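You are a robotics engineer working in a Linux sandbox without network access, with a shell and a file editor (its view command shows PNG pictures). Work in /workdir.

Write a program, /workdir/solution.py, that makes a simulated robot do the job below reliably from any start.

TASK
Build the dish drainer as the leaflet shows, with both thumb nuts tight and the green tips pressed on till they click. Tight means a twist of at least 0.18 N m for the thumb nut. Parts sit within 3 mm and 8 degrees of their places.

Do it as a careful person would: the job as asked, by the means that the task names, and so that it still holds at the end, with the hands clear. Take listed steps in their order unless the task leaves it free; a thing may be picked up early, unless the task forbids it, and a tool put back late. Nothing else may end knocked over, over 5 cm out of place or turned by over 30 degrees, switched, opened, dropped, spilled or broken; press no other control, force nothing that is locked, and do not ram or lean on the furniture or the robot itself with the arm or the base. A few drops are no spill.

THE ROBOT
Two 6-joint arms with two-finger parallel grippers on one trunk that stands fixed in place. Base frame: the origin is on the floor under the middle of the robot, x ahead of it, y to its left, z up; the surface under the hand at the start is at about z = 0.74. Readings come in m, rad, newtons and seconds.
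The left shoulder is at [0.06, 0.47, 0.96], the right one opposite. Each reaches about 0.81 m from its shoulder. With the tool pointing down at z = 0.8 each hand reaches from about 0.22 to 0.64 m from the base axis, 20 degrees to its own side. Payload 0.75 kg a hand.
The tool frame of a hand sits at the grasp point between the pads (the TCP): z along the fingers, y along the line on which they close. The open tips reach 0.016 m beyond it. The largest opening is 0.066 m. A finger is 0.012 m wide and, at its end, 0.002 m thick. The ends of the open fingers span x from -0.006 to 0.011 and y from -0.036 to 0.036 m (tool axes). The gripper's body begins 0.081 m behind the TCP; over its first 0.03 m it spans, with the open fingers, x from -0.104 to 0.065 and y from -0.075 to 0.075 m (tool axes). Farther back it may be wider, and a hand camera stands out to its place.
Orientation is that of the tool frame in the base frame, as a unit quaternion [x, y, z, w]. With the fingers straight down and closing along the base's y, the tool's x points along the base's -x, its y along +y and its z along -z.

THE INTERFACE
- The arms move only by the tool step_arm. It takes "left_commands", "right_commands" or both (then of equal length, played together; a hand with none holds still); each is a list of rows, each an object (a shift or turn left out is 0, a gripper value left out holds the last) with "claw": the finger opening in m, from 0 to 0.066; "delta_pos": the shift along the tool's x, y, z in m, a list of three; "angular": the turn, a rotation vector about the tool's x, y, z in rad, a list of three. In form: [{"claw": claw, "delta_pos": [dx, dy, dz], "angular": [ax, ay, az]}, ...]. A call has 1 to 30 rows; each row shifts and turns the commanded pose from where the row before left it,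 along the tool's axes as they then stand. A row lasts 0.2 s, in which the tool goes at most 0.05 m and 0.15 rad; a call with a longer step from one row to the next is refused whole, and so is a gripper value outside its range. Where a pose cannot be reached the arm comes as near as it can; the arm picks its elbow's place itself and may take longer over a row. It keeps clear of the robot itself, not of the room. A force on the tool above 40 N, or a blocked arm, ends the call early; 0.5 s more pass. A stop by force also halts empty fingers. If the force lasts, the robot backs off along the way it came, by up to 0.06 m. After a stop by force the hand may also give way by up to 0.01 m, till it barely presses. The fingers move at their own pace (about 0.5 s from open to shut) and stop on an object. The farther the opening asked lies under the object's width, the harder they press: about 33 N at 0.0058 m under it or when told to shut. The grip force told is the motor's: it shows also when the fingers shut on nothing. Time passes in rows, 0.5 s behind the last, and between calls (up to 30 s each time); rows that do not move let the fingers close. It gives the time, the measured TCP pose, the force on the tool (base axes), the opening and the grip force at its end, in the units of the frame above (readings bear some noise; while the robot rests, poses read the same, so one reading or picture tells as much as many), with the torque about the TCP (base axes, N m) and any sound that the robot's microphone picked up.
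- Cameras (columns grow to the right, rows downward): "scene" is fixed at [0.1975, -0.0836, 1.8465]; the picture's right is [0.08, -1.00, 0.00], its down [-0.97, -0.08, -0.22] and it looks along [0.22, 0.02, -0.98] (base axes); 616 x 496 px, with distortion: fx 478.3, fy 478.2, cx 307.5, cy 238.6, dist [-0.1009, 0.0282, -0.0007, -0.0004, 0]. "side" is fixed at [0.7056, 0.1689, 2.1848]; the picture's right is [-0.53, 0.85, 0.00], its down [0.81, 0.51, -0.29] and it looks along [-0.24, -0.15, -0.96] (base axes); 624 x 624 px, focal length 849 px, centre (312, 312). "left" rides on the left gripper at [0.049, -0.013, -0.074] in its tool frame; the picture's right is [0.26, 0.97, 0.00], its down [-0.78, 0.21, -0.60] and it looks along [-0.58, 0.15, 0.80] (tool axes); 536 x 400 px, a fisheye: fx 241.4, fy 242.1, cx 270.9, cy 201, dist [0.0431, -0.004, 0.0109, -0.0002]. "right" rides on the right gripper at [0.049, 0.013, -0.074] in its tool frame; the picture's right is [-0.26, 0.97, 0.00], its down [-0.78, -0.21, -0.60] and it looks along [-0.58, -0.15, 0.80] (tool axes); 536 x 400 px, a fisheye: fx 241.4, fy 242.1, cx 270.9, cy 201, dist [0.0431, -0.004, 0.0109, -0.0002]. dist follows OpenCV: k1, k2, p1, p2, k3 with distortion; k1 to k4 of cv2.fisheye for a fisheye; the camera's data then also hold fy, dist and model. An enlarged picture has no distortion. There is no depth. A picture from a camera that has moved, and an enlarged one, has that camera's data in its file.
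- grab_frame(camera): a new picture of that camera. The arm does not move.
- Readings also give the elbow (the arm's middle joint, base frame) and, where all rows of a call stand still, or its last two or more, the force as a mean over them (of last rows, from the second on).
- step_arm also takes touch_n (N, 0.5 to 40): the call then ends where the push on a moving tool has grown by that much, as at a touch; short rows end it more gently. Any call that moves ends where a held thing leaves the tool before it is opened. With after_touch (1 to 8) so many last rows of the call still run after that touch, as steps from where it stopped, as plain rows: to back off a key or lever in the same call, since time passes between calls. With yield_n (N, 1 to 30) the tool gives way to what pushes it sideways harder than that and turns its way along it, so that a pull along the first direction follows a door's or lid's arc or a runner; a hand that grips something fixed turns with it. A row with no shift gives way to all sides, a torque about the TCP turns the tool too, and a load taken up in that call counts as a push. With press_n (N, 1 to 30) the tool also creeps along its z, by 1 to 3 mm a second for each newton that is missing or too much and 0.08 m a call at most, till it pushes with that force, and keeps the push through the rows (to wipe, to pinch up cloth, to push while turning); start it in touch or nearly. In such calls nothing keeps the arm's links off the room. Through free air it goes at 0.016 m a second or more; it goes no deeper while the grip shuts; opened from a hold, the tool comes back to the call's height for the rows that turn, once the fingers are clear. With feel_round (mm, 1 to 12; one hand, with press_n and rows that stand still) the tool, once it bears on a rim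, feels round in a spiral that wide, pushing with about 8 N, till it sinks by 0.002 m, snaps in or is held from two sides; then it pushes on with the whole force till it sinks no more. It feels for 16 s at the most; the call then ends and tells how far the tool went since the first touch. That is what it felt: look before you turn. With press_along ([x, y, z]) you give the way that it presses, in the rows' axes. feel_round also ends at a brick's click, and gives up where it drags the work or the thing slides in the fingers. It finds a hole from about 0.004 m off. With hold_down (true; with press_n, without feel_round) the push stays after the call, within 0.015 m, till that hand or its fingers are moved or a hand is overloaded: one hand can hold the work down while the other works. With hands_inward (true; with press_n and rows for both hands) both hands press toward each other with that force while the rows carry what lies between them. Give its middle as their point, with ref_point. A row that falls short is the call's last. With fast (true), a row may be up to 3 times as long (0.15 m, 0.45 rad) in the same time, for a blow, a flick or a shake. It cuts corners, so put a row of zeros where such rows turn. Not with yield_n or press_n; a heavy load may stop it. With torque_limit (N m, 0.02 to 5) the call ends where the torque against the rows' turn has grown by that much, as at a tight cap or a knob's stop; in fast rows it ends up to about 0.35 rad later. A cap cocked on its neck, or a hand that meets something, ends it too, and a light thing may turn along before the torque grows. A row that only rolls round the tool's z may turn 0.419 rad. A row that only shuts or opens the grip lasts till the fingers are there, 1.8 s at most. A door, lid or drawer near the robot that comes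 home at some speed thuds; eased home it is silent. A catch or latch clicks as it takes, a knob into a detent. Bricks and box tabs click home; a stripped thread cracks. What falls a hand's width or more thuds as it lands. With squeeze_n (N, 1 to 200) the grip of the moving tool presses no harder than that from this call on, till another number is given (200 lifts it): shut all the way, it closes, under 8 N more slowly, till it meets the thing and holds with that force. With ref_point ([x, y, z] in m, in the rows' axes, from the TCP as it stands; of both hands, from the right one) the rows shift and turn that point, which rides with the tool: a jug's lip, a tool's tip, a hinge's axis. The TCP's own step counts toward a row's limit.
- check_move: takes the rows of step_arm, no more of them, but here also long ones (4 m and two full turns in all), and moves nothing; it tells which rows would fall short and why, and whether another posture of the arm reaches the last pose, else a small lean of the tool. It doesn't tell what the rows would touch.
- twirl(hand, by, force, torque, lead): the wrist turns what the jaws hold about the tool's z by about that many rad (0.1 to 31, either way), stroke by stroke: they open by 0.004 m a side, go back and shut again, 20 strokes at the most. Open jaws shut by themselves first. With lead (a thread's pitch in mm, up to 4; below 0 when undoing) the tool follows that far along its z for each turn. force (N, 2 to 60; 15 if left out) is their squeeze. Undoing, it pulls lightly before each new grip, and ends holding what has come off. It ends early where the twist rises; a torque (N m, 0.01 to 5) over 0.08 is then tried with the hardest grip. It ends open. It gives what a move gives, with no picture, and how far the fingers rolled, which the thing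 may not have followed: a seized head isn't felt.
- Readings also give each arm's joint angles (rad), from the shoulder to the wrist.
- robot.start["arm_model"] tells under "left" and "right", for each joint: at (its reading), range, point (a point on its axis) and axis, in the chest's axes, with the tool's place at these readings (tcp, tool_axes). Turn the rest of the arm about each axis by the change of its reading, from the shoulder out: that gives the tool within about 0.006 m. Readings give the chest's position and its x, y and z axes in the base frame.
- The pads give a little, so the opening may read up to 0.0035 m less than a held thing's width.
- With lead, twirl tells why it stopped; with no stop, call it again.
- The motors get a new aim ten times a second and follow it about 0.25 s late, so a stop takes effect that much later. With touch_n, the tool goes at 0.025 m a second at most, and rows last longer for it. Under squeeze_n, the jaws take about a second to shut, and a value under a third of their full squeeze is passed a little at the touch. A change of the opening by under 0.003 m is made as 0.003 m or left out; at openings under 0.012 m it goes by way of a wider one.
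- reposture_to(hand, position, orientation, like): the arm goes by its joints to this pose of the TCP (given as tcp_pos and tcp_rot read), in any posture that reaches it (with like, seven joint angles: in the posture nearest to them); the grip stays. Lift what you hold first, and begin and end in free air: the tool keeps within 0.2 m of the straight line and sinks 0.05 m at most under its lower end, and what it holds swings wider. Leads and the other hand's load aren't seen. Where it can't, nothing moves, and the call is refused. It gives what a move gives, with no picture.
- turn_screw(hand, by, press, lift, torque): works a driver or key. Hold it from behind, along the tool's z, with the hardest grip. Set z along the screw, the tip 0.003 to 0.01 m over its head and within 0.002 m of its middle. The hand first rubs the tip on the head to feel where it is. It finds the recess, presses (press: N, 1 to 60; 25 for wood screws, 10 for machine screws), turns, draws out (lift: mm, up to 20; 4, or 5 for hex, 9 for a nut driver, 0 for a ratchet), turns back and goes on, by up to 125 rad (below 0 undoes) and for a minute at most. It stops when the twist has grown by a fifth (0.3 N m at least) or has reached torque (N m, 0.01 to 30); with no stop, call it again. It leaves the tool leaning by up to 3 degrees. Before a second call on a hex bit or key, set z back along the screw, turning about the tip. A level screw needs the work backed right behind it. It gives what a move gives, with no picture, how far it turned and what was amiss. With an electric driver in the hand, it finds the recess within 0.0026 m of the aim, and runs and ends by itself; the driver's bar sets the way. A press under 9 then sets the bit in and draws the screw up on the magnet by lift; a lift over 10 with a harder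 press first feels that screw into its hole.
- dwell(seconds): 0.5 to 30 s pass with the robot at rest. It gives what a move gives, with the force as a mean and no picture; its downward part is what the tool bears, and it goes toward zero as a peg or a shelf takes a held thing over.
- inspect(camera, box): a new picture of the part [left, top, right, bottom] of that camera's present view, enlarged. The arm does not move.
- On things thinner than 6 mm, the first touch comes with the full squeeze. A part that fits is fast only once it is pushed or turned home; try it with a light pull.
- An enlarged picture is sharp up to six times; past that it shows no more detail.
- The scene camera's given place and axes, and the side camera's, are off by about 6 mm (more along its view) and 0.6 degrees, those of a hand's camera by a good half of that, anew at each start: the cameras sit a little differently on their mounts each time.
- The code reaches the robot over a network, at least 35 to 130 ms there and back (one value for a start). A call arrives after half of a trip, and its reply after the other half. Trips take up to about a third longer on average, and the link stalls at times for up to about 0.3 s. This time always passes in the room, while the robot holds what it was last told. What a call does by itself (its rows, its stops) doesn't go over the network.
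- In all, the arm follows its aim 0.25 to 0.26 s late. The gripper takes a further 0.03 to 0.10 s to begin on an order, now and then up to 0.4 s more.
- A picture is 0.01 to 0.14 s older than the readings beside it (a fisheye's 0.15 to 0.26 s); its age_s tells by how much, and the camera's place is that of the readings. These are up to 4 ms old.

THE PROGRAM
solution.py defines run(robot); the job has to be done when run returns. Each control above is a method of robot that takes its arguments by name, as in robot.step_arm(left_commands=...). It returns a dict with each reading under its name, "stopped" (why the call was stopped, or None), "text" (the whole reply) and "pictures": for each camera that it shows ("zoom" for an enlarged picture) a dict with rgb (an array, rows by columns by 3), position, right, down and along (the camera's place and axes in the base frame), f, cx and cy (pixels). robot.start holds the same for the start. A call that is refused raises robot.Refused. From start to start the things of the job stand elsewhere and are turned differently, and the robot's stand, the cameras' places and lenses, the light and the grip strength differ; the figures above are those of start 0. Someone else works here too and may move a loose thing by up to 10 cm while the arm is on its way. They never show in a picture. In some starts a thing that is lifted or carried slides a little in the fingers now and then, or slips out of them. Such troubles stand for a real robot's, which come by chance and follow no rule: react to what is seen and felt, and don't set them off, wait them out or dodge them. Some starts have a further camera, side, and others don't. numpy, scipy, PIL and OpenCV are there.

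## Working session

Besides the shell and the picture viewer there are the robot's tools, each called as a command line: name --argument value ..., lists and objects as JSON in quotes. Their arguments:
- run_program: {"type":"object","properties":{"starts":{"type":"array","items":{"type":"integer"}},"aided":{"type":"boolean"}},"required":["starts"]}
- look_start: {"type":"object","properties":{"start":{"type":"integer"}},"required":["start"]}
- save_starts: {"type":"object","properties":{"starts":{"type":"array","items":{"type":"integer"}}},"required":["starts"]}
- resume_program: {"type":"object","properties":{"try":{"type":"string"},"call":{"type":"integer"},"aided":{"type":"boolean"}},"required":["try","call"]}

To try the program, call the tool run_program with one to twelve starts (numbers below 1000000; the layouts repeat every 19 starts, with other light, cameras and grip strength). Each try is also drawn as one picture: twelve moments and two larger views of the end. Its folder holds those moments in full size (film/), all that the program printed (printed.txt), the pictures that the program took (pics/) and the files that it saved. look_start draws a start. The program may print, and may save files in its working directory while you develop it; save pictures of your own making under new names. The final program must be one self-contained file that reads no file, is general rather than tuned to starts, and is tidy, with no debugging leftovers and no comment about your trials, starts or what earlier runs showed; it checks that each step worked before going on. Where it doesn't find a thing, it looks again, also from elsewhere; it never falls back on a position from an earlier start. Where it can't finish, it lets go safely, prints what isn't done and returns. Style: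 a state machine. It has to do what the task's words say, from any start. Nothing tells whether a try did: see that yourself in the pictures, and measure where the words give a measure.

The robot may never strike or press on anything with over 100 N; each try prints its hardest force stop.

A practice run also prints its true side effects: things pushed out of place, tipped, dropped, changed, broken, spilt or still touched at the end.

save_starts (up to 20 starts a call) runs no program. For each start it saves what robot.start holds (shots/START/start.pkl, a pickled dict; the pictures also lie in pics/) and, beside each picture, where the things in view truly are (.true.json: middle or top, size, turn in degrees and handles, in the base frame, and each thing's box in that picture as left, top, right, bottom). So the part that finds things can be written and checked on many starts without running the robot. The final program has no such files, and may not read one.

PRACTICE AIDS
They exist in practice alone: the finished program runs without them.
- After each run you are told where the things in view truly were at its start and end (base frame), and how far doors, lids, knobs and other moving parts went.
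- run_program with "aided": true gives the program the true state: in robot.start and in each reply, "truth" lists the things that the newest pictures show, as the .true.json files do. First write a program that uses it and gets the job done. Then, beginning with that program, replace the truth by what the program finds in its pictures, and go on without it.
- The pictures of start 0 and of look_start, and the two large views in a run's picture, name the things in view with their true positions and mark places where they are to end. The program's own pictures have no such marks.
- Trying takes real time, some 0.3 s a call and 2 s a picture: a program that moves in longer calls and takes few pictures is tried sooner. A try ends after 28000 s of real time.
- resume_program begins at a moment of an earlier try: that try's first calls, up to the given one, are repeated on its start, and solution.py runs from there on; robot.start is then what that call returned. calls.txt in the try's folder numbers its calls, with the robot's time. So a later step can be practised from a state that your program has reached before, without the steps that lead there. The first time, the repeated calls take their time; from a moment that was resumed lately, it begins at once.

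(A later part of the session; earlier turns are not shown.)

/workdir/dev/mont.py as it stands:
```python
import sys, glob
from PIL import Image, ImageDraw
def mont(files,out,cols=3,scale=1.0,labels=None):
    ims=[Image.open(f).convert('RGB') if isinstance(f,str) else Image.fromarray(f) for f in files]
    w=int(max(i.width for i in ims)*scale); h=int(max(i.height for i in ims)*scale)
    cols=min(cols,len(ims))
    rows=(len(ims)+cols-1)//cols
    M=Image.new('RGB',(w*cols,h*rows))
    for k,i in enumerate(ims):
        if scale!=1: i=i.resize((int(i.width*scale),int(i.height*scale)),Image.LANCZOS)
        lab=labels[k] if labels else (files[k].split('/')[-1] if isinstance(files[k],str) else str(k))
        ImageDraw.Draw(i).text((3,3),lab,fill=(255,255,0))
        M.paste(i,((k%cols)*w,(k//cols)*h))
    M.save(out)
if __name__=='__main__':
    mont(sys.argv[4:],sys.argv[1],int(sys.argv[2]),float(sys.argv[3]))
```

```bash
cd /workdir; cat src/f_arm.py src/c_parts.py
```

```text
# ---------------------------------------------------------------- the arms

class Setback(Exception):
    """A step did not work out."""


def box(x, y, z):
    return solid(list(itertools.product(x, y, z)))


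# The hand in the tool's frame. PAD is where the toed-in fingers touch what they hold.
PAD = np.array([2.5, 0, 11]) * MM
FINGER = solid([(x, y, z) for z, xs, ys in ((16.3, (-2, 7.5), (0, 1.8)), (-30, (-19, 18), (5, 22)),
                                            (-55, (-25, 30), (7, 29)), (-81, (-20, 20), (7, 29)))
                for x in xs for y in ys])
PALM = (box((-35, 35), (-75, 75), (-115, -81)) + box((-35, 35), (-45, 45), (-230, -115))
        + box((-104, -35), (-25, 25), (-140, -81)) + Shape(skin=box((38, 66), (-24, 24), (-95, -66)).skin))


def make_hand(width):
    finger = FINGER.moved(pose((0, width / 2, 0)))
    return PALM + finger + finger.moved(np.diag([1., -1., 1., 1.]))


class Arm:
    """One arm: its readings, the errors in them, and its moves in true poses."""

    OFFSET = np.array([1.5, 1.5, 2, 3, 2, 2]) * DEG       # how far a joint's reading may be off
    FLEX = np.array([0, 2, 5, 5, 8, 0]) * 1e-3            # ... and how much more for each N m
    PLAY = np.array([.5, .5, .7, 1.2, 1.2, 1.5]) * 1e-3   # ... and what changes as it moves
    GIVE = np.array([14, 2.5, 2, 10.5, 7, 60]) * 1e-3     # how far a joint yields to each N m
    FRICTION = np.array([3, 5.3, 4, 2, 3, 3]) * 1e-3      # how far a moving joint trails its aim
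    DRAG = np.array([0, 1.1, .5, 0, 0, 0]) * 1e-3         # ... and how much more for each N m

    def __init__(self, robot, world, side):
        self.robot, self.world, self.side, self.parent = robot, world, side, None
        self.sign = 1 if side == 'left' else -1
        self.shoulder = np.array([.06, .47 * self.sign, .96])
        self.errors = np.zeros((3, 6))
        world.add(self, np.r_[self.OFFSET, self.FLEX, self.PLAY])
        self.q, self.bias, self.claw, self.heard = None, np.zeros(6), .066, ''
        self.read(robot.start)
        self.adopt()
        picture = robot.start['pictures'][side]
        self.lens = View(picture, None)
        mount = inv(self.forward(self.q)) @ camera_pose(picture)
        self.camera = world.add(Body(side, None, self, mount), spreads(3.5, .4))

    def forward(self, q):
        return chain(self.shoulder, q)[0]

    def read(self, reply):
        """Takes the joint angles that agree best with all of a reply's readings."""
        value = {key: np.array(reply[f'{self.side}_{key}'], float)
                 for key in ('joint angles', 'tcp_pos', 'tcp_rot', 'elbow', 'width', 'grip_force', 'wrist_force')}
        q = value['joint angles'][[0, 1, 3, 4, 5, 6]] * [-self.sign, 1, 1, -self.sign, 1, -self.sign]
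        T, _, points = chain(self.shoulder, q)
        told = pose(value['tcp_pos'], Rotation.from_quat(value['tcp_rot']).as_matrix())
        J = np.vstack([np.eye(6), joint_twists(self.shoulder, q, T[:3, 3]),
                       joint_twists(self.shoulder, q, points[2])[:3] * (np.arange(6) < 2)])
        misfit = np.r_[np.zeros(6), twist_between(T, told, T[:3, 3]), value['elbow'] - points[2]]
        noise = np.repeat([6e-4, 1e-4, 7e-4, 2e-4], [6, 3, 3, 3])
        q = q + np.linalg.lstsq(J / noise[:, None], misfit / noise, rcond=None)[0]
        if self.q is not None:
            self.renew_play(np.exp(-np.maximum(np.abs(q - self.q) - .002, 0).sum() / .6))
        self.q, self.torques = q, gravity_torques(self.shoulder, q)
        self.width, self.grip, self.force = float(value['width']), float(value['grip_force']), value['wrist_force']
        self.shape = make_hand(self.width)
        return reply

    def renew_play(self, kept):
        """The part of the reading error that no model explains changes as the arm moves."""
        slot = self.world.slots[self]
        play = slice(slot.stop - 6, slot.stop)
        self.errors[2] *= kept
        self.world.P[play] *= kept
        self.world.P[:, play] *= kept
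        self.world.P[play, play] += np.diag(self.PLAY ** 2 * (1 - kept ** 2))

    def error(self, torques):
        return self.errors[0] + self.errors[1] * torques + self.errors[2]

    def joints(self):
        return self.q + self.error(self.torques)

    def pose(self):
        return self.forward(self.joints())

    def correct(self, change):
        self.errors += change.reshape(3, 6)

    def twists(self, about):
        J = joint_twists(self.shoulder, self.joints(), about)
        return np.hstack([J, J * self.torques, J])

    def reading_for(self, T, near=None):
        """The joint readings at which the tool truly is at T, or None if it cannot get there."""
        q = solve_joints(self.shoulder, T, self.q if near is None else near)
        if q is None:
            return None
        q = q - self.error(gravity_torques(self.shoulder, q))
        return q if np.all((q > JOINT_LOW) & (q < JOINT_HIGH)) else None

    def aim_for(self, q):
        """The command under which the arm hangs at these joint readings."""
        return q - self.GIVE * gravity_torques(self.shoulder, q) + self.bias

    def adopt(self):
        """After a stop the command is not known. Takes the one under which the arm would hang where it is."""
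        self.target, self.aim, self.synced = self.q, self.aim_for(self.q), False

    def sync(self):
        """Makes the command known again, by giving it outright. For free air only."""
        aim = self.aim_for(self.q)
        T = self.forward(aim)
        self.read(self.robot.reposture_to(hand=self.side, position=T[:3, 3].tolist(),
                                          orientation=Rotation.from_matrix(T[:3, :3]).as_quat().tolist()))
        self.target, self.aim, self.synced = self.q, aim, True

    def sweep(self, start, goal, pace):
        """Joint angles from start to goal, spaced within a row's limits."""
        poses = [self.forward(q) for q in np.linspace(start, goal, 7)]
        steps = [twist_between(A, B, A[:3, 3]) for A, B in zip(poses, poses[1:])]
        count = 6 * max(max(norm(s[:3]) / pace, norm(s[3:]) / .14) for s in steps)
        return list(np.linspace(start, goal, int(count) + 2)[1:])

    def send(self, aims, **options):
        """Takes the command through these joint angles."""
        path = [self.aim]
        for aim in aims:
            path += self.sweep(path[-1], aim, .047)
        steps = [inv(self.forward(a)) @ self.forward(b) for a, b in zip(path, path[1:])]
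        rows = [{'claw': self.claw, 'delta_pos': T[:3, 3].tolist(), 'angular': rotvec(T[:3, :3]).tolist()}
                for T in steps]
        self.aim = path[-1]
        return self.play(rows, **options)

    def play(self, rows, **options):
        for first in range(0, len(rows), 30):
            reply = self.read(self.robot.step_arm(**{f'{self.side}_commands': rows[first:first + 30]}, **options))
            self.heard += str(reply.get('heard', ''))
            if reply['stopped']:
                self.adopt()
                if 'torque grew' in reply['stopped']:
                    break
                raise Setback(reply['stopped'])
        return reply

    def follow(self, path, pushes=None, rest=2):
        """Moves through joint readings, each joint led by its friction; pushes are a force and its point for each."""
        aims, lead = [], np.zeros(6)
        for k, q in enumerate(path):
            lead = np.clip(lead + (q - self.target) / .003, -1, 1)
            load = np.zeros(6) if pushes is None else joint_twists(self.shoulder, q, pushes[k][1])[:3].T @ pushes[k][0]
            trail = lead * (self.FRICTION + self.DRAG * np.abs(gravity_torques(self.shoulder, q)))
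            aims.append(self.aim_for(q) + self.GIVE * load + trail)
            self.target = q
        reply = self.send(aims + aims[-1:] * rest + [aims[-1] - trail * (pushes is None)])
        short = np.abs(self.target - self.q).max()
        if short > .12:
            self.adopt()
            raise Setback(f'the {self.side} arm fell short of its way')
        if pushes is None and self.synced and short < .02:
            self.bias += .12 * (self.target - self.q)
        return reply

    def path(self, poses):
        """The joint readings for a run of poses, or None if one is out of reach."""
        path = [self.q]
        for T in poses:
            path.append(self.reading_for(T, path[-1]))
            if path[-1] is None:
                return None
        return path[1:]

    def raised(self, T, height):
        """T lifted to at least this height, and drawn in as far as it then has to be."""
        inward = unit((self.shoulder - T[:3, 3]) * [1, 1, 0])
        poses = (pose(UP * max(height - T[2, 3], 0) + inward * k * 5 * MM) @ T for k in range(40))
        return next((P for P in poses if self.reading_for(P) is not None), T)

    def travel(self, T, margin=12 * MM, pace=.035):
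        """Goes to T: up, across and down, no higher than it takes to stay clear of everything."""
        if not self.synced:
            self.lift(.03)
            self.sync()
        start, held = self.pose(), self.world.children(self)
        movers = [(make_hand(max(self.width, self.claw)), np.eye(4))] + [(body.shape, body.T) for body in held]
        for height in np.arange(min(start[2, 3], T[2, 3]), 1.15, .02):
            A, B = self.raised(start, height), self.raised(T, height)
            up, down = self.path(line(start, A, .02)), self.path([B] + line(B, T, .02))
            if up is None or down is None:
                continue
            across = self.sweep(up[-1], down[0], pace)
            tools = (self.forward(q + self.error(self.torques)) for q in across[::-1] + up[-1:])
            if all(self.world.clearance([(shape, tool @ P) for shape, P in movers], [self, *held]) > margin
                   for tool in tools):
                self.target = self.q
                return self.follow(up + across + down[1:])
        raise Setback(f'the {self.side} hand found no free way')

    def slide(self, T, pace=.015, **options):
        """Moves the tool straight to T."""
        path, self.target = self.path(line(self.pose(), T, pace)), self.q
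        if path is None:
            raise Setback(f'a pose lies beyond the {self.side} hand')
        return self.follow(path, **options)

    def lift(self, height):
        self.slide(self.raised(self.pose(), self.pose()[2, 3] + height), .007)

    def settle(self, T, point, within, tries=6):
        """Steers a point that rides with the tool to where it would be with the tool at T."""
        goal = self.reading_for(T)
        weights = np.array([1, 1, .5, .1, .1, .15]) / within
        for _ in range(tries):
            J = weights[:, None] * joint_twists(self.shoulder, self.q, point)
            miss = J @ (goal - self.q)
            if norm(miss) < 1:
                return True
            choices = [np.array(c, bool) for c in itertools.product((0, 1), repeat=6)][1:]
            steps = [np.linalg.lstsq(J * c, miss, rcond=None)[0] for c in choices]
            step = min(steps, key=lambda s: norm(miss - J @ s) ** 2 + norm(.0025 * norm(J.T) * (np.abs(s) > 1e-6)) ** 2)
            self.target, wanted = self.q, self.q + step
            self.follow([wanted])
        return False

    def roll(self, angle, pace, **options):
        """Turns the last joint alone to this angle. Tells whether a stop ended the turn early."""
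        count = int(abs(angle - self.aim[5]) / pace) + 1
        rows = [{'claw': self.claw, 'angular': [0, 0, (angle - self.aim[5]) / count]}] * count
        self.aim = np.r_[self.aim[:5], angle]
        return self.play(rows, **options)['stopped']

    def relax(self, press=0):
        """Takes back whatever push the command bears, but for a downward force."""
        load = -press * joint_twists(self.shoulder, self.q, self.pose()[:3, 3])[2]
        self.target = self.q
        self.send([self.aim_for(self.q) + self.GIVE * load] * 2)

    def viewpoint(self, point, distance, R):
        """The pose at which the tool, turned to R, has a point straight before its camera."""
        return pose(point - R @ at(self.camera.T, UP * distance), R)

    def set_claw(self, width, **options):
        self.claw = width
        return self.send([self.aim] * 3, **options)

    def look(self, points=None, margin=1.3):
        """A new view from the hand's camera, enlarged on these points of the room if any are given."""
        if points is None:
            return View(self.robot.grab_frame(camera=self.side)['pictures'][self.side], self.camera)
        uv = self.lens.pixels(at(inv(self.camera.pose()), points))
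        half = np.clip(np.ptp(uv, axis=0).max() * margin / 2 + 8, 45, 190)
        middle = np.clip((uv.min(0) + uv.max(0)) / 2, half, self.lens.size - half)
        box = np.r_[middle - half, middle + half].astype(int).tolist()
        return View(self.robot.inspect(camera=self.side, box=box)['pictures']['zoom'], self.camera)


# The boards' frames lie in their top faces: x to the robot's right, y away from it.
POST_HOLES = {'left': (-150, 85), 'right': (35, 85)}
HOOP_PLACES = [(u, -30) for u in (-5, -40, -75, -110, -145)]
PEG_HOLES = [(50, -15), (130, -15), (50, -82), (130, -82)]
POCKET = (115, 66)


def make_base():
    holes = [disc(4.55, 0, 16) + (u, v + side, 0) for u, v in HOOP_PLACES for side in (-45, 45)]
    holes += [disc(7.3, 0, 20) + (*place, 0) for place in PEG_HOLES]
    holes += [oblong(14.6, 14.6, 0, 0) + (*place, 0) for place in POST_HOLES.values()]
    return (join(rim(ring, True, WOOD, 2.5) for ring in holes)
            + rim(oblong(77, 57, 0, 0) + (*POCKET, 0), True, WOOD, 6)
            + rim(oblong(340, 220, 12, 0), False, WOOD, 9) + block(336, 216, -25, -1))


def make_tray(width=230, depth=270, r=12):
    return loft([oblong(width, depth, r, z) for z in (-20, 0)], TEAL, 8, convex=False) + block(width - 4, depth - 4, -20, -1)


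def make_peg(r=7, shoulder=100, rs=4., top=112):
    return lathe([(r, 0), (r, shoulder)], WOOD, 4) + lathe([(rs, shoulder), (rs, top)], WOOD)


def make_post(w=14, bevel=1., shoulder=125, rs=3, top=146):
    return bevelled(w, w, 0, shoulder, bevel, WOOD, 4) + lathe([(rs, shoulder), (rs, top)], GREY)


def make_rail(length=215, w=24, h=12, r=5.5, hole=4.1):
    return (loft([oblong(length, w, r, 0), oblong(length, w, r, h)], WOOD, 5)
            + join(rim(disc(hole, h, 16) + (x, 0, 0), True, WOOD, 1.5) for x in (-92.5, 92.5)))


def make_nut(r=14, h=18, rt=12.2, hs=16.2):
    return lathe([(r, 0), (r, hs), (rt, h)], GREY)


def make_tip():
    return lathe([(10.45, 0), (10.5, 12.7), (9.5, 19), (5, 23)], GREEN, 2)


def make_cup(w=75.8, d=55.8, h=80, wall=2.8, r=.6):
    outside = loft([oblong(w, d, r, 0), oblong(w, d, r, h)], GREEN, 5)
    return outside + rim(oblong(w - 2 * wall, d - 2 * wall, 0, h), True, GREEN, 5)


def make_divider(w=48.6, t=3.8, h=84, tw=36, tt=12, tl=84, top=100, bevel=2.7):
    return loft([oblong(t, w, 0, 0), oblong(t, w, 0, h)], GREY, 4) + bevelled(tt, tw, tl, top, bevel, GREY)


def make_hoop(r=4, half=45, bar=88.3, bend=18, sw=12, sl=44, sh=16, bevel=2.6):
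    arc = np.linspace(0, np.pi / 2, 6)
    path = [(-half, 0, 0)] + [(bend * (1 - np.cos(a)) - half, bar - bend * (1 - np.sin(a)), a) for a in arc]
    path.append((-sl / 2, bar, np.pi / 2))
    tube = loft([disc(r, 0, 24) @ Rx(-a).T + (0, y, z) for y, z, a in path], GREY, 4, convex=False)
    tube += block(1.6 * r, 1.6 * r, 0, bar - bend).moved(mm(y=-half))
    tube += solid([(x, y, z) for x in (-r, r) for y, z, _ in path[1:]])
    return tube + tube.moved(mm(R=Rz(np.pi))) + bevelled(sw, sl, bar - sh / 2, bar + sh / 2, bevel, GREEN)


BASE, TRAY, PEG, POST, RAIL = make_base(), make_tray(), make_peg(), make_post(), make_rail()
NUT, TIP, CUP, DIVIDER, HOOP = make_nut(), make_tip(), make_cup(), make_divider(), make_hoop()
```

```bash
cd /workdir; cat dev/dbg.py dev/o.sh dev/drop.py; grep -n 'SETBACK\|DROP\|FAILED\|RECOVERED' runs/038_start8/out.txt | cut -c1-170 | head -70
```

```text
import sys; sys.path.insert(0,'/workdir/dev')
import lib, numpy as np, cv2, pickle
from lib import *
from PIL import Image
from mont import mont
np.set_printoptions(precision=2, suppress=True, linewidth=170)
LAST={}; FITS=[]
_fit=lib.fit_shape
def fit_spy(view,shape,T,hulls,about,spread,rng):
    r=_fit(view,shape,T,hulls,about,spread,rng)
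    LAST.update(view=view,shape=shape,T=T,hulls=hulls,about=about,r=r,S=spread); FITS.append(dict(LAST))
    return r
lib.fit_shape=fit_spy
def overlay(im,view,shape,T,hulls=(),col=None,sc=1):
    o=Outline(view,shape,T,hulls)
    if not len(o.uv): return im
    off,cl=o.offsets(2.5)
    for u,d,c in zip(o.uv,off,cl):
        u=(u+.5)*sc-.5
        cv2.circle(im,(int(u[0]*16),int(u[1]*16)),13,col or ((0,255,255) if abs(d)<1 and c>.25 else (255,0,0)),-1,cv2.LINE_AA,4)
    return im
def canvas(view,sc=1):
    return np.ascontiguousarray(cv2.resize(view.rgb.astype(np.uint8),None,fx=sc,fy=sc,interpolation=cv2.INTER_CUBIC))
def last_overlay(im=None,sc=1):
    L=LAST; im=canvas(L['view'],sc) if im is None else im
    T=L['T'] if L['r'][0] is None else twisted(L['T'],L['r'][0],L['about'])
    return overlay(im,L['view'],L['shape'],T,L['hulls'],sc=sc)
def last_text():
    r=LAST['r']
    return 'none' if r[0] is None else 'sh %.2f d %s %s'%(r[2],(r[0][:3]*1e3).round(1),(r[0][3:]/DEG).round(1))
def xyy(T): return '(%.1f %.1f %.1f | %.2f tilt %.2f)'%(*(T[:3,3]*1e3),yaw_of(T)/DEG,np.arccos(min(1,abs(T[2,2])))/DEG)
class Rec:
    def __init__(s,robot): s.r=robot; s.start=robot.start; s.Refused=robot.Refused; s.log=[('start',{},robot.start)]; s.n=0; s.last=robot.start
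    def __getattr__(s,k):
        f=getattr(s.r,k)
        def g(**kw):
            r=f(**kw); s.log.append((k,kw,r)); s.n+=1
            if 'clock' in r: s.last=r
            x=[l for l in r.get('text','').splitlines() if not l.startswith(('left','right','clock','chest','stops so far'))] if k not in('inspect','grab_frame') else []
            if x: lib.note('  TEXT',k,x)
            return r
        return g
    def mark(s,*a): s.log.append(('mark',a,None))
    def save(s): pickle.dump(s.log,open('log.pkl','wb'))
def facing(tilt=0,yaw=0): return Rz(yaw*DEG)@Ry(-tilt*DEG)@DOWN
LAY={'L':[('hoop%d'%k,'HOOP',mm(-90+44*k,-60,-15)) for k in range(5)]+[('cup','CUP',mm(-55,80,0)),('div','DIVIDER',mm(59.5,79.5,-15,Rz(np.pi/2)@Ry(-2.5*DEG)))],
 'R':[('peg%d'%k,'PEG',mm(-85,-95+62*k,-15)) for k in range(4)]+[('tip%d'%k,'TIP',mm(-28,-105+58*k,0)) for k in range(4)]+[('post0','POST',mm(30,40,-15)),('post1','POST',mm(30,100,-15)),('nut0','NUT',mm(30,-100,0)),('nut1','NUT',mm(30,-35,0)),('rail','RAIL',mm(90,0,8,Rz(np.pi/2)))]}
def setup(robot):
    w=World(); A={s:Arm(robot,w,s) for s in('left','right')}
    p=robot.start['pictures']['scene']; cam=w.add(Body('scene',None,None,camera_pose(p)),spreads((6,6,9),.6)); v=View(p,cam); B={}
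    for n,sh,y,z in(('base',BASE,0,765),('L',TRAY,320,760),('R',TRAY,-320,760)):
        if n!='base': y+=B['base'].T[1,3]/MM
        B[n]=w.add(Body(n,sh,None,mm(450,y,z,Rz(-np.pi/2))),spreads((60,60,.3),(.02,.02,7)))
        w.observe(v,B[n],need=.3); w.loosen(B[n],spreads((4,4,0),(0,0,.5)))
    for t in LAY:
        for n,sh,T in LAY[t]: B[n]=w.add(Body(n,getattr(lib,sh),B[t],T),spreads((2,2,.2),(1,1,2)))
    return w,A,B

class Lab:
    def __init__(s,robot):
        s.robot=Rec(robot); s.w,s.A,s.B=setup(s.robot); s.f=open('out.txt','w'); s.ims=[]; s.L,s.R=s.A['left'],s.A['right']
    def P(s,*a): print('%.0f'%s.robot.last['clock'],*a,file=s.f,flush=True)
    def see(s,a,names,zoom=None,slack=None,keep=True):
        v=a.look(zoom); im=canvas(v)
        for n in names:
            ok=s.w.observe(v,s.B[n],.4,slack if n==names[-1] else None); last_overlay(im)
            if keep or not ok: s.P(a.side,n,ok,last_text(),xyy(s.B[n].pose()))
        if keep: s.ims.append(im)
    def at(s,a,pt,dist,tilt,yaw):
        R=facing(tilt,yaw); T=pose(pt-R[:,2]*dist,R)
        if a.reading_for(T) is None: return False
        a.go(T,rest=2); return True
    def calib(s,a):
        g=a.sign; b=s.B['base'].pose()[:3,3]; t='L' if g>0 else 'R'
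        for dx,dy,d,ti,ya in((.02,.06,.2,25,-30*g),(0,.1,.17,0,50*g),(0,.08,.17,15,-80*g),(.0,.03,.15,35,-45*g)):
            if s.at(a,b+[dx,dy*g,0],d,ti,ya): s.see(a,['base'],keep=False)
        for ti,ya in((30,0),(0,0)):
            if s.at(a,s.B[t].pose()[:3,3]+[.02,0,0],.22,ti,ya): s.see(a,[t],keep=False)
    def pts(s,n): return at(s.B[n].pose(),s.B[n].shape.edges[:,:3])
    def end(s):
        s.robot.save()
        for k in range(0,len(s.ims),12): mont(s.ims[k:k+12],'m%d.png'%(k//12),4,.9)

import os,glob,traceback,time
class Dev:
    """Runs the job's states with logging, overlays and resumable snapshots."""
    def __init__(s,robot,resume=None):
        s.robot=Rec(robot); s.f=open('out.txt','w'); s.ims=[]; s.n0=0; lib.note=s.P; s.keep=True
        os.makedirs('snap',exist_ok=True); os.makedirs('ov',exist_ok=True); s.nim=0
        s.no=int(os.getcwd().split('start')[-1].split('_')[0].split('-')[0])
        if resume:
            if isinstance(resume,list): resume=next(r for r in resume if r[0].split('start')[1].split('_')[0]==str(s.no))
            run,n=resume; s.job,s.state=load_snap(run,n); s.n0=n; s.bind(s.robot)
        else: s.job=Job(s.robot); s.state='survey'
        obs=World.observe
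        def spy(w,view,body,*a,**k):
            FITS.clear(); ok=obs(w,view,body,*a,**k); name='%03d'%s.nim; s.nim+=1
            sc=[f['r'][2]-.05*min(i,1)-.03*i for i,f in enumerate(FITS)]; b=int(np.argmax(sc)); LAST.update(FITS[b])
            s.P('  see',name,view.camera.name[0],body.name,'OK' if ok else 'NO',last_text(),*(['k%d'%b,np.array([f['r'][2] for f in FITS])] if len(FITS)>1 else []))
            cv2.imwrite('ov/%s.jpg'%name,last_overlay()[...,::-1],[1,85])
            if LAST['r'][2]<.7 or s.nim%6==0: save_fit('ov/%s.pkl'%name,body.name)
            return ok
        World.observe=spy
    def bind(s,r):
        s.job.robot=r
        for a in s.job.arms.values(): a.robot=r
    def P(s,*a): print('%.0f'%s.robot.last['clock'],*[('%.4g'%x if isinstance(x,float) else x) for x in a],file=s.f,flush=True)
    def snap(s,name):
        n=s.n0+s.robot.n; s.bind(None); save_snap((s.job,name),'snap/%04d.pkl'%n); s.bind(s.robot)
        s.P('== call',n,name,getattr(s.job.part,'name',''))
    def go(s,until=lambda job,name:False):
        state=getattr(s.job,s.state) if s.state else None
        while state:
            s.state=state.__name__; s.snap(s.state)
            if until(s.job,s.state): return
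            state=s.job.step(state) if hasattr(s.job,'step') else state()
        s.state=None; s.snap(None)
    def guard(s,f):
        try: f()
        except Exception: s.P(traceback.format_exc()[-900:])

def tw(A,B,p=None): return twist_between(A,B,A[:3,3] if p is None else p)*[1e3,1e3,1e3,57.3,57.3,57.3]

def save_fit(path,name):
    import copy
    L=dict(LAST); v=copy.copy(L['view']); v.blurred={}; v.camera=None; L['png']=cv2.imencode('.png',v.rgb.astype(np.uint8))[1]; v.rgb=None; L['view']=v; L['name']=name
    L['shape']=Shape(L['shape'].edges.astype(np.float32),L['shape'].hulls); pickle.dump(L,open(path,'wb'))
def load_fit(path):
    L=pickle.load(open(path,'rb')); L['view'].rgb=cv2.imdecode(L['png'],1).astype(np.float32); L['shape'].edges=L['shape'].edges.astype(float); return L

class SnapOut(pickle.Pickler):
    def persistent_id(s,o):
        if isinstance(o,(Shape,Kind)):
            for k,v in vars(lib).items():
                if v is o: return k
        if isinstance(o,np.ndarray) and o.ndim==3 and o.size>100000: return 'NONE'
class SnapIn(pickle.Unpickler):
    def persistent_load(s,k): return getattr(lib,k,None)
def save_snap(o,path):
    with open(path,'wb') as f: SnapOut(f).dump(o)
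def load_snap(run,n): return SnapIn(open('/workdir/runs/%s/snap/%04d.pkl'%(run,n),'rb')).load()
#!/bin/bash
# o.sh RUN [from-pattern] : condensed log
f=/workdir/runs/$1/out.txt
sed -n "/${2:-call}/,\$p" $f | grep -v -e " left \[" | grep -v -E "see .* OK sh (0.[89]|1.0)" | sed 's/  */ /g; s/\[ /[/g' | cut -c1-${3:-130}
import sys; sys.path.insert(0,'/workdir/dev')
from dbg import *
def drop_test(robot,skip=(4,10,11,14,15,18,19),prob=.6,only=None):
    d=Dev(robot); j=d.job; rng=np.random.default_rng(d.no)
    for k in skip: j.parts[k].fitted=True
    skipped={j.parts[k] for k in skip}
    plan={p:[rng.choice(['slide','travel']),int(rng.integers(2)) if k in(0,3,5,6) else 0] for k,p in enumerate(j.parts) if rng.uniform()<prob and (only is None or k in only)}
    follow=Arm.follow; state={}
    def spy(arm,path,pushes=None,rest=2):
        p=j.part; caller=sys._getframe(1).f_code.co_name
        if p in plan and p.parent is arm and pushes is None and caller==plan[p][0] and (caller=='travel' or sys._getframe(2).f_code.co_name=='lift'):
            second=arm.side==p.side and j.errand.place.choices is p.kind.fitting
            if not plan[p][1] or second:
                n=len(path) if caller=='slide' else max(2,int(len(path)*rng.uniform(.15,1)))
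                follow(arm,path[:n],None,0); z=at(p.pose(),p.shape.skin)[:,2].min()
                d.P('DROP',j.parts.index(p),p.name,arm.side,caller,(p.middle()[:2]*1e3).round(),'from %.0f'%(z*1e3)); del plan[p]
                arm.set_claw(min(arm.width+.012,.066)); arm.set_claw(0); arm.adopt(); raise Setback('dropped')
        return follow(arm,path,pushes,rest)
    Arm.follow=spy
    def holes_free_choose():
        pass
    def until(job,name):
        return name in('give_up','finish')
    def body():
        while True:
            pegs=[p for p in skipped if p.kind is PEGS]
            for p in pegs: p.fitted=False
            def stop(job,name):
                if job.part is not None and job.part.kind is PEGS and name=='fetch':
                    for p in pegs: p.fitted=True
                return name in('give_up','finish')
            d.go(stop)
            if d.state!='give_up' or j.part is None: break
            p=j.part; d.P('FAILED',j.parts.index(p),p.name); print('FAILED',j.parts.index(p),p.name)
            try: j.give_up()
            except Exception as e: d.P('giveup',e)
            for a in j.arms.values():
                try: j.park(a)
                except Exception as e: d.P('park',e); return
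            p.fitted=True; skipped.add(p)
            for o in j.parts:
                if o.holder is p or (p.kind in(POSTS,RAILS) and o.kind in(RAILS,NUTS)): o.fitted=True
            d.state='choose'
    import builtins; pr=builtins.print
    lib.print=lambda *a,**k: None
    d.guard(body)
51:126 DROP 0 post left slide [316.  -2.] from 796
52:128 SETBACK fetch dropped
97:228 SETBACK check the base is not to be seen
134:312 SETBACK fetch the fingers did not get round the post
145:334 SETBACK fetch the fingers did not get round the post
156:355 SETBACK fetch the fingers did not get round the post
167:376 SETBACK fetch the fingers did not get round the post
178:397 SETBACK fetch the fingers did not get round the post
189:417 SETBACK fetch the fingers did not get round the post
191:417 FAILED 0 post
201:443 DROP 1 post right travel [ 528. -217.] from 882
203:446 SETBACK lean_in dropped
245:533 SETBACK fetch the fingers did not get round the cup
256:552 SETBACK fetch the fingers did not get round the cup
267:571 SETBACK fetch the fingers did not get round the cup
278:590 SETBACK fetch the fingers did not get round the cup
289:608 SETBACK fetch the fingers did not get round the cup
300:627 SETBACK fetch the fingers did not get round the cup
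311:646 SETBACK fetch the fingers did not get round the cup
322:665 SETBACK fetch the fingers did not get round the cup
324:665 FAILED 5 cup
331:682 SETBACK fetch the fingers did not get round the hoop
343:703 SETBACK fetch the fingers did not get round the hoop
355:724 SETBACK fetch the fingers did not get round the hoop
367:745 SETBACK fetch the fingers did not get round the hoop
379:766 SETBACK fetch the fingers did not get round the hoop
391:786 SETBACK fetch the fingers did not get round the hoop
403:806 SETBACK fetch the fingers did not get round the hoop
415:827 SETBACK fetch the fingers did not get round the hoop
417:827 FAILED 7 hoop
420:834 SETBACK fetch no hand has a way to bring the hoop to its place
427:847 SETBACK fetch no hand has a way to bring the hoop to its place
434:859 SETBACK fetch no hand has a way to bring the hoop to its place
441:872 SETBACK fetch no hand has a way to bring the hoop to its place
448:884 SETBACK fetch no hand has a way to bring the hoop to its place
455:897 SETBACK fetch no hand has a way to bring the hoop to its place
462:909 SETBACK fetch no hand has a way to bring the hoop to its place
469:921 SETBACK fetch no hand has a way to bring the hoop to its place
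471:921 FAILED 8 hoop
478:944 SETBACK fetch the fingers did not get round the hoop
489:960 SETBACK fetch the fingers did not get round the hoop
500:975 SETBACK fetch the fingers did not get round the hoop
511:991 SETBACK fetch the fingers did not get round the hoop
522:1007 SETBACK fetch the fingers did not get round the hoop
533:1023 SETBACK fetch the fingers did not get round the hoop
544:1039 SETBACK fetch the fingers did not get round the hoop
555:1055 SETBACK fetch the fingers did not get round the hoop
557:1055 FAILED 9 hoop
570:1135 SETBACK shift_base the fingers did not get into the holes of the base
587:1221 SETBACK shift_base the fingers did not get into the holes of the base
604:1305 SETBACK shift_base the fingers did not get into the holes of the base
675:1416 DROP 16 tip right slide [ 543. -332.] from 791
676:1418 SETBACK fetch dropped
718:1480 DROP 17 tip right slide [ 484. -333.] from 793
719:1483 SETBACK fetch dropped
```

```bash
cd /workdir; sed -n 20,150p runs/038_start8/out.txt | sed 's/  */ /g' | cut -c1-170
```

```text
56 left 99.83 [-2.9 -2.6 -0.1] 0.0581 [ -0.65 -14.39 -10.37 -1.77 2.01 -0.3 ]
57 left 99.23 [11.7 8.6 0.3] 0.0581 [ 17.16 -24.51 8.67 4.04 2.5 30.77]
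58 left 92.66 [12.2 8. 0.6] 0.0581 [ 28.49 -22.77 4.1 11.53 9.86 32.67]
59 left 86.87 [12.9 5. -0.1] 0.0581 [ 41.76 -24.82 7.86 18.86 7.56 28.12]
60 left 80.08 [12.5 2.2 -0.1] 0.0581 [ 55.28 -25.45 9.11 22.59 5.44 15.79]
61 left 70.69 [13.5 2. 2.3] 0.0581 [ 65.24 -25.67 10.01 23.27 0.11 -11.6 ]
62 left 63.22 [12.8 -0.4 4.2] 0.0581 [ 79.13 -24.32 7.47 21.37 4.5 -28.97]
63 left 53.77 [14.3 3.7 -0.3] 0.0581 [ 86.84 -23.74 6.05 22.92 6.47 -48.7 ]
64 left 41.57 [14.3 2.7 -0.2] 0.0581 [ 87.84 -21.04 1.22 23.02 10.24 -60.39]
65 left 28.78 [ 9.9 -1.2 -0.2] 0.0581 [ 85.97 -20.13 0.29 23.28 8.36 -58.38]
66 left 16.11 [14. 0.1 5. ] 0.0581 [ 83.68 -22.19 6.63 19.96 -1.33 -39.68]
67 left 3.779 [13.8 0.3 6.6] 0.0581 [ 81.01 -18.71 0.72 18.1 6.24 -11.05]
72 see 014 r base OK sh 1.00 d [-0.1 -0.3 -0.2] [ 0. 0.1 -0.1]
72 base [-1.98 2.55 0.02 0. 0. 2.2 ]
72 == call 43 choose post
72 == call 43 fetch post
72 errand set_down base [-25. -40. 0.] [0. 0. 1.]
72 grasp right [ 0. 2.5 81. ] 0 14
78 see 015 r post OK sh 0.96 d [1.3 1.1 0.5] [-0.1 0.4 -0.6]
84 at [ 0.41 -0.06 0.64 0.04 0.07 0.08]
88 see 016 r post OK sh 0.98 d [-0.2 -0.1 0.4] [-0.3 -0.2 0.2]
88 held [ 0.63 0.13 0.97 0.17 -0.19 0.38] 12.9 32.4
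88 == call 50 set_down post
94 see 017 r base OK sh 0.97 d [-0.6 0.4 0.6] [-0.1 0. -0. ]
94 see 018 r post OK sh 0.87 d [-0.2 -0.2 0.3] [-0.2 -0.2 0.2]
97 set [-0.06 -0.66 -0.59 0.11 0.07 -0.04]
105 == call 57 fetch post
111 errand lean_in base [-150. 85. -18.] [0. 0. 1.]
111 grasp left [-0. -2.5 81. ] 0 14
116 see 019 l post OK sh 0.77 d [-1.3 1.4 0.9] [ 0.1 0.1 -0.3] k0 [0.77 0.77]
122 at [-1.6 0.53 -2.97 0.15 0.11 -0.04]
126 DROP 0 post left slide [316. -2.] from 796
128 SETBACK fetch dropped
128 == call 66 recover post
133 see 020 l post OK sh 0.90 d [-0.4 -0.5 0.7] [ 0. 0. -0.1]
133 == call 70 lean_in post
140 see 021 l base OK sh 0.90 d [ 0.7 -0.3 -0. ] [ 0. 0.1 -0. ]
140 see 022 l base NO sh 0.50 d [0.3 0.2 0. ] [-0. 0. 0.1]
140 see 023 l post OK sh 0.68 d [-0. 1.1 -3.9] [ 1.6 -0.2 0. ]
143 see 024 l post NO sh 0.02 d [ 0.2 -0.5 -0.3] [0.2 0. 0. ]
143 hover [23.97 4.4 26.82]
146 down [30.21 5.37 23.23]
148 drag [30.4 8.78 21.91]
153 see 025 l post NO sh 0.02 d [-0.1 0.2 0.1] [-0.3 -0.1 -0.1]
153 right [30.15 2.75 23.58] 0
159 see 026 l base OK sh 0.86 d [ 0.6 0.1 -0.8] [-0. 0. 0.]
159 see 027 l post OK sh 0.83 d [ 4.5 -13.2 -8.4] [23.3 5.3 4.2] k1 [0.09 0.83]
164 see 028 l post NO sh 0.34 d [ 1.5 -0.9 -1.6] [1.6 1.6 1.5]
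164 hover [ 6.47 0.31 14.76]
167 down [ 5.24 -2.06 3.39]
169 drag [ 2.89 2.25 -1.06]
174 see 029 l post OK sh 0.47 d [ 1.6 -0.2 -1.8] [1.5 1.8 1.9]
174 right [ 2.79 3.63 -3.12] 1
179 see 030 l base OK sh 0.75 d [ 0.5 -0.5 -0.8] [-0. -0.1 0.1]
179 see 031 l post OK sh 0.53 d [ 5. -5.8 -20.5] [30.9 6.8 5.8] k1 [0.42 0.53 0.56]
187 see 032 l post OK sh 0.43 d [ 1.4 -2.5 -1.4] [-1.2 -0.8 -0.6]
187 hover [ 0.2 -1.5 5.76]
189 down [ 5.08 -2.75 2.63]
192 drag [5.65 1.28 0.57]
197 see 033 l post NO sh 0.40 d [-0.2 -0.2 1. ] [-1. -0.2 -0.3]
197 right [ 7.62 -1.62 1.15] 2
202 see 034 l base NO none
202 see 035 l post OK sh 0.50 d [ 0.5 -1.7 -0.8] [-1.3 -0.6 -0.3] k0 [0.5 0.48 0.53]
206 see 036 l post NO sh 0.41 d [ 0.1 -0. -0.4] [0.4 0.3 0.1]
206 hover [-1.03 -2.3 7.28]
208 down [-1.2 -2.22 -1.85]
211 drag [ 2.57 8.16 -4.15]
216 see 037 l post OK sh 0.43 d [ 0.9 0.9 -2. ] [2.4 0.4 1.4]
216 right [-1.01 3.99 -5.33] 3
216 == call 111 push_home post
218 see 038 l post NO sh 0.21 d [ 0.2 -0.2 -1. ] [-0.2 -0.4 -0.4]
218 home 3 [ 4.12 3.18 -12.57] [0.9 0.6 5.8]
220 see 039 l post NO sh 0.26 d [-0.3 -0.1 0.4] [-0.1 0.1 0. ]
220 home 3 [ 3.03 2.8 -18.11] [-0.1 2.7 5.2]
220 == call 115 let_go post
228 == call 119 check post
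228 see 040 l base NO sh 0.30 d [82.2 12.1 88. ] [-3.3 11.6 1.5] k3 [0.09 0.23 0.23 0.3 ]
228 SETBACK check the base is not to be seen
228 == call 120 recover post
233 == call 123 search post
237 see 041 l base OK sh 0.79 d [-1.3 -0.2 0.1] [ 0. -0.1 -0. ] k0 [0.79 0.79]
237 see 042 l tray OK sh 0.84 d [ 0.3 -0. 0. ] [ 0. 0.1 -0.1]
237 see 043 l post NO sh 0.16 d [-1.2 -0.4 0.5] [-0. 1.1 0.3] k0 [0.16 0.16]
241 see 044 l base OK sh 0.72 d [-1. 0.3 0.1] [ 0. -0.1 -0.1] k0 [0.72 0.73]
241 see 045 l post NO sh 0.08 d [5.2 1. 0.4] [ 0.5 -1.4 -0.8] k0 [0.08 0.05]
244 see 046 l base OK sh 0.72 d [-0.2 -0.6 -0.1] [ 0.1 -0. 0. ] k0 [0.72 0.72]
244 see 047 l tray OK sh 0.83 d [ 0.1 0. -0.2] [-0. 0. -0.]
244 sighting 0.5728 [377. 97. 772.] [ 0.98 -0.18 -0. ]
244 see 048 l post NO sh 0.58 d [ 0.7 -0.3 -0.5] [-0. -0.2 -0. ]
244 sighting 0.5039 [329. 150. 747.] [-0.01 1. -0. ]
244 see 049 l post NO sh 0.39 d [ 0.6 -0.1 -0.5] [-0. 0.1 0.1]
244 sighting 0.4559 [500. 75. 772.] [-0.98 0.18 -0.01]
244 see 050 l post NO sh 0.52 d [ 0.8 -0.5 -0.1] [ 0.3 0. -0. ]
260 see 051 l base OK sh 0.94 d [ 0.1 -0.2 0.1] [ 0. 0. -0.]
260 see 052 l tray OK sh 0.85 d [ 0.2 0.1 -0.1] [0. 0. 0.]
260 sighting 0.643 [377. 97. 772.] [ 0.98 -0.18 -0.01]
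260 see 053 l post OK sh 0.80 d [ 1. -1.8 0.5] [-0.5 -0.5 -0.7]
260 == call 139 choose post
260 == call 139 fetch post
260 errand set_down base [-25. -40. 0.] [0. 0. 1.]
260 grasp left [-14.5 0. 87.5] 90 14
276 see 054 l post OK sh 0.77 d [-1.1 0.1 0.3] [-0.5 0.4 0.1] k0 [0.77 0.72]
280 at [ 1.69 0.74 -0.67 -0.3 -0.09 -0.06]
284 see 055 l post OK sh 0.83 d [ 1.5 0.9 -1. ] [-0.4 0.7 -0.9]
284 held [ 2. 0.54 -1.73 -0.41 -0.24 -1.22] 12.9 32.3
284 == call 146 set_down post
290 see 056 l base OK sh 0.96 d [ 1.1 -0.2 -0.9] [0. 0.1 0.1]
290 see 057 l post OK sh 0.94 d [-0.4 1. 1.2] [0.6 0.4 0.1]
292 set [ 0.71 -0.5 21.64 -0.33 -0.63 0.31]
298 == call 153 fetch post
298 errand lean_in base [-150. 85. -18.] [0. 0. 1.]
298 grasp left [-0. -2.5 81. ] 0 14
305 see 058 l post OK sh 0.82 d [-0.9 1.3 0.9] [ 0.1 -0.7 0.8]
312 at [-0.08 1.31 18.47 0. 0.44 0.15]
312 SETBACK fetch the fingers did not get round the post
312 == call 157 recover post
317 == call 160 search post
321 see 059 l base OK sh 0.95 d [-0.1 -0.1 -0.1] [ 0. -0.1 -0.1]
321 see 060 l post OK sh 0.84 d [ 0.6 -0.4 0.7] [-0.2 0.1 -0.3]
321 == call 163 choose post
321 == call 163 fetch post
321 errand lean_in base [-150. 85. -18.] [0. 0. 1.]
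321 grasp left [-0. -2.5 81. ] 0 14
326 see 061 l post OK sh 0.81 d [0. 1.5 0.3] [-0.2 -0.3 0. ] k0 [0.81 0.81]
334 at [-0.66 1.2 18.62 -0.07 0.45 0.17]
334 SETBACK fetch the fingers did not get round the post
334 == call 167 recover post
338 == call 170 search post
342 see 062 l base OK sh 0.94 d [-0.3 -0. 0. ] [ 0. -0. -0.]
342 see 063 l post OK sh 0.88 d [ 0.3 -0. 0.7] [ 0. 0.1 -0.1]
342 == call 173 choose post
```

```bash
cd /workdir; cat src/e_world.py
```

```text
# ---------------------------------------------------------------- the arms' kinematics

UPPER_ARM, FOREARM, HAND = np.array([.05955, 0, .3]), .3, .1998
JOINT_LOW = np.array([-3., -1.75, .42, -3., -1.75, -3.])
JOINT_HIGH = np.array([3., 1.18, 2.9, 3., 2.12, 3.])
DOWN = np.diag([-1., 1., -1.])


def chain(shoulder, q):
    """The tool's pose, the joints' axes and a point on each axis."""
    waist = Rz(q[0])
    elbow = shoulder + waist @ Ry(q[1]) @ UPPER_ARM
    forearm = waist @ Ry(q[1] + q[2]) @ Rz(q[3])
    wrist = elbow + forearm[:, 2] * FOREARM
    R = forearm @ Ry(q[4]) @ Rz(q[5])
    axes = np.array([UP, waist[:, 1], waist[:, 1], forearm[:, 2], forearm[:, 1], R[:, 2]])
    return pose(wrist + R[:, 2] * HAND, R), axes, np.array([shoulder, shoulder, elbow, wrist, wrist, wrist])


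def joint_twists(shoulder, q, about):
    _, axes, points = chain(shoulder, q)
    return np.vstack([np.cross(axes, about - points).T, axes.T])


def solve_joints(shoulder, T, near):
    """The joint angles nearest to the given ones that put the tool at T, or None."""
    wrist = T[:3, 3] - T[:3, 2] * HAND - shoulder
    upper, crank = norm(UPPER_ARM), np.arctan2(UPPER_ARM[0], UPPER_ARM[2])
    cosine = (wrist @ wrist - upper ** 2 - FOREARM ** 2) / (2 * upper * FOREARM)
    if abs(cosine) > 1:
        return None
    bend = np.arccos(cosine)
    lift = np.arccos(wrist[2] / norm(wrist)) - np.arctan2(FOREARM * np.sin(bend), upper + FOREARM * cosine)
    waist = np.arctan2(wrist[1], wrist[0])
    R = (Rz(waist) @ Ry(lift + bend)).T @ T[:3, :3]
    q = np.array([waist, lift - crank, bend + crank, np.arctan2(R[1, 2], R[0, 2]),
                  np.arccos(np.clip(R[2, 2], -1, 1)), np.arctan2(R[2, 1], -R[2, 0])])
    flipped = q * [1, 1, 1, 1, -1, 1] + [0, 0, 0, np.pi, 0, np.pi]
    return min(wrap(q), wrap(flipped), key=lambda x: np.abs(x - near).sum() + 20 * np.any(np.abs(x) > 2.9))


def gravity_torques(shoulder, q):
    T, axes, points = chain(shoulder, q)
    links = [(1., (points[1] + points[2]) / 2, 2), (.8, (points[2] + points[3]) / 2, 3),
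             (.9, .55 * points[3] + .45 * T[:3, 3], 6)]
    return sum(-9.8 * mass * (np.cross(centre - points, UP) * axes).sum(1) * (np.arange(6) < joints)
               for mass, centre, joints in links)


# ---------------------------------------------------------------- where everything is

def spreads(shift, turn):
    """Standard deviations of a pose, from millimetres and degrees."""
    return np.r_[np.broadcast_to(shift, 3) * MM, np.broadcast_to(turn, 3) * DEG]


class Body:
    """A rigid thing at the pose T in its parent's frame: the room (None), another body or a hand."""

    def __init__(self, name, shape, parent, T):
        self.name, self.shape, self.parent, self.T = name, shape, parent, T

    def pose(self):
        return self.parent.pose() @ self.T if self.parent else self.T

    def middle(self):
        return at(self.pose(), self.shape.middle())

    def outline(self):
        return self.shape

    def correct(self, change):
        self.T = self.T @ pose(change[:3], rot(change[3:]))

    def twists(self, about):
        T = self.pose()
        R = T[:3, :3]
        return np.block([[R, np.cross(R.T, about - T[:3, 3]).T], [np.zeros((3, 3)), R]])


def planar(shift, turn):
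    return spreads((shift, shift, 0), (0, 0, turn))


class World:
    """One Kalman filter over the arms' reading errors, the cameras' mounts and all bodies' poses."""

    def __init__(self):
        self.slots, self.P = {}, np.zeros((0, 0))
        self.rng = np.random.default_rng(0)

    def add(self, item, spread):
        n = len(self.P)
        self.slots[item] = slice(n, n + len(spread))
        self.P = np.pad(self.P, (0, len(spread)))
        self.loosen(item, spread)
        return item

    def loosen(self, item, spread, frame=None):
        """Adds doubt about an item: along its own axes, or along and about those of another frame."""
        root, slot = np.diag(spread), self.slots[item]
        if frame is not None:
            root = np.linalg.solve(item.twists(frame[:3, 3]), np.kron(np.eye(2), frame[:3, :3]) @ root)
        self.P[slot, slot] += root @ root.T

    def twists(self, item, about):
        """How the state moves an item, as twists about a point of the room."""
        G = np.zeros((6, len(self.P)))
        while item:
            G[:, self.slots[item]] = item.twists(about)
            item = item.parent
        return G

    def attach(self, body, parent):
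        """Hands a body over to another parent, where it is."""
        T, slot = body.pose(), self.slots[body]
        F = np.eye(len(self.P))
        F[slot] = np.linalg.solve(body.twists(T[:3, 3]), self.twists(body, T[:3, 3]) - self.twists(parent, T[:3, 3]))
        self.P = F @ self.P @ F.T
        body.parent, body.T = parent, inv(parent.pose()) @ T if parent else T

    def children(self, item):
        return [body for body in self.slots if body.parent is item and body.shape]

    def put(self, body, parent, T, spread, frame=None):
        """Places a body anew, and forgets what was known of it."""
        body.parent, body.T = parent, T
        self.P[self.slots[body]], self.P[:, self.slots[body]] = 0, 0
        self.loosen(body, spread, frame)

    def shift(self, change):
        for item, slot in self.slots.items():
            item.correct(change[slot])

    def relative(self, body, camera, about):
        """The body's pose before a camera, and how the state twists it about a point of that frame."""
        C = camera.pose()
        point = at(C, about)
        return inv(C) @ body.pose(), np.kron(np.eye(2), C[:3, :3].T) @ (self.twists(body, point) - self.twists(camera, point))

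    def hiding(self, skip, camera):
        """The convex pieces of everything but these bodies, in a camera's frame."""
        C = camera.pose()
        frames = [(other.shape, inv(other.pose()) @ C) for other in self.slots if other not in skip and other.shape]
        return [hull @ T for shape, T in frames for hull in shape.hulls]

    def clearance(self, movers, skip):
        """The least gap between these shapes, each at a pose, and the things in the room."""
        least = .05
        for other in self.slots:
            if other.shape and other not in skip:
                frame = inv(other.pose())
                low, high = other.shape.skin.min(0) - least, other.shape.skin.max(0) + least
                for shape, T in movers:
                    skin = at(frame @ T, shape.skin)
                    if np.all(skin.max(0) > low) and np.all(skin.min(0) < high):
                        least = min(least, gap(other.shape, shape, frame @ T))
        return least

    def observe(self, view, body, slacks=((),), need=.5, margin=.07, riders=()):
        """Looks for a body and what rides on it, allowing for ever more change.

        Corrects the state by the best fit, if that confirms the needed share of the outline.
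        A fit that takes more change has to be better by the margin.
        """
        shape = body.outline()
        for rider in self.children(body):
            shape = shape.showing(rider.shape.distance(at(inv(rider.T), shape.edges[:, :3])) > 2 * MM)
        shape += join(rider.shape.moved(rider.T) for rider in riders)
        about = at(inv(view.camera.pose()) @ body.pose(), shape.edges[:, :3].mean(0))
        T, G = self.relative(body, view.camera, about)
        hulls, before, best = self.hiding([body, *riders], view.camera), self.P, None
        for slack in slacks:
            self.P = before.copy()
            if slack:
                self.loosen(body, *slack)
            S = G @ self.P @ G.T + 1e-12 * np.eye(6)
            twist, info, share = fit_shape(view, shape, T, hulls, about, S, self.rng)
            if share >= need:
                best, need = (self.P, S, twist, info), share + margin
            elif best and need > .7:
                break
            if need > .88:
                break
            need = max(need, .55)
        if best is None:
            self.P = before
            return False
        P, S, twist, info = best
        seen, gain = twisted(T, twist, about), P @ np.linalg.solve(S, G).T
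        for _ in range(3):
            self.shift(gain @ twist_between(inv(view.camera.pose()) @ body.pose(), seen, about))
        P = P - gain @ (S - np.linalg.solve(np.eye(6) + S @ info, S)) @ gain.T
        self.P = (P + P.T) / 2
        return True
```

```bash
cd /workdir; for s in 1 6 16 17 4; do echo "== $s"; grep -n -B6 -m2 'fell short' runs/038_start$s/out.txt | sed 's/  */ /g' | cut -c1-330 | grep -v 'see ' ; done | head -80
```

```text
== 1
175-341 == call 193 recover post
177-343 == call 196 set_down post
178-343 SETBACK set_down the right hand found no free way
179-343 == call 196 give_up post
180-343 FAILED 1 post
181:346 giveup the right arm fell short of its way
--
274-575 == call 309 choose divider
275-575 == call 309 fetch divider
276-575 errand lower_in cup [0. 0. 6.] [0. 0. 1.]
277-575 grasp right [ -8.49 0. 104.02] 45 36
279:598 SETBACK fetch the right arm fell short of its way
== 6
302-680 == call 368 choose divider
303-680 == call 368 fetch divider
304-680 errand lower_in cup [0. 0. 6.] [0. 0. 1.]
305-680 grasp right [-10.44 0. 102.36] 55 36
307:703 SETBACK fetch the right arm fell short of its way
--
312-716 == call 380 choose divider
313-716 == call 380 fetch divider
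314-716 errand lower_in cup [0. 0. 6.] [0. 0. 1.]
315-716 grasp right [-10.44 0. 102.36] 55 36
316:720 SETBACK fetch the right arm fell short of its way
== 16
282-671 sighting 0.9749 [339. -49. 766.] [-1. 0.06 0.06]
284-671 == call 300 choose divider
285-671 == call 300 fetch divider
286-671 errand lower_in cup [0. 0. 6.] [0. 0. 1.]
287-671 grasp right [ -8.49 0. 104.02] 45 36
288:693 SETBACK fetch the right arm fell short of its way
--
293-707 == call 309 choose divider
294-707 == call 309 fetch divider
295-707 errand lower_in cup [0. 0. 6.] [0. 0. 1.]
296-707 grasp right [ -8.49 0. 104.02] 45 36
297:712 SETBACK fetch the right arm fell short of its way
== 17
92-204 at [-1.38 0.32 0.12 0.02 0.08 0.18]
94-208 held [-4.76 -1.01 -5.46 -3.78 11.01 1.24] 12.9 30.8
95-208 == call 112 set_down post
98:220 SETBACK set_down the right arm fell short of its way
99-220 == call 116 recover post
101-225 == call 120 set_down post
104:232 SETBACK set_down the right arm fell short of its way
== 4
428-996 grasp left [-10.44 45. 70.36] 55 8
430-1013 at [ 0.05 -1.18 0.8 -0.32 -0. -0.03]
432-1017 held [-0.5 0.52 0.49 0.58 -0.13 0.14] 6.5 30.7
433-1017 == call 502 set_down hoop
434:1019 SETBACK set_down the left arm fell short of its way
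435-1019 == call 503 recover hoop
437-1023 == call 507 set_down hoop
440:1029 SETBACK set_down the left arm fell short of its way
```

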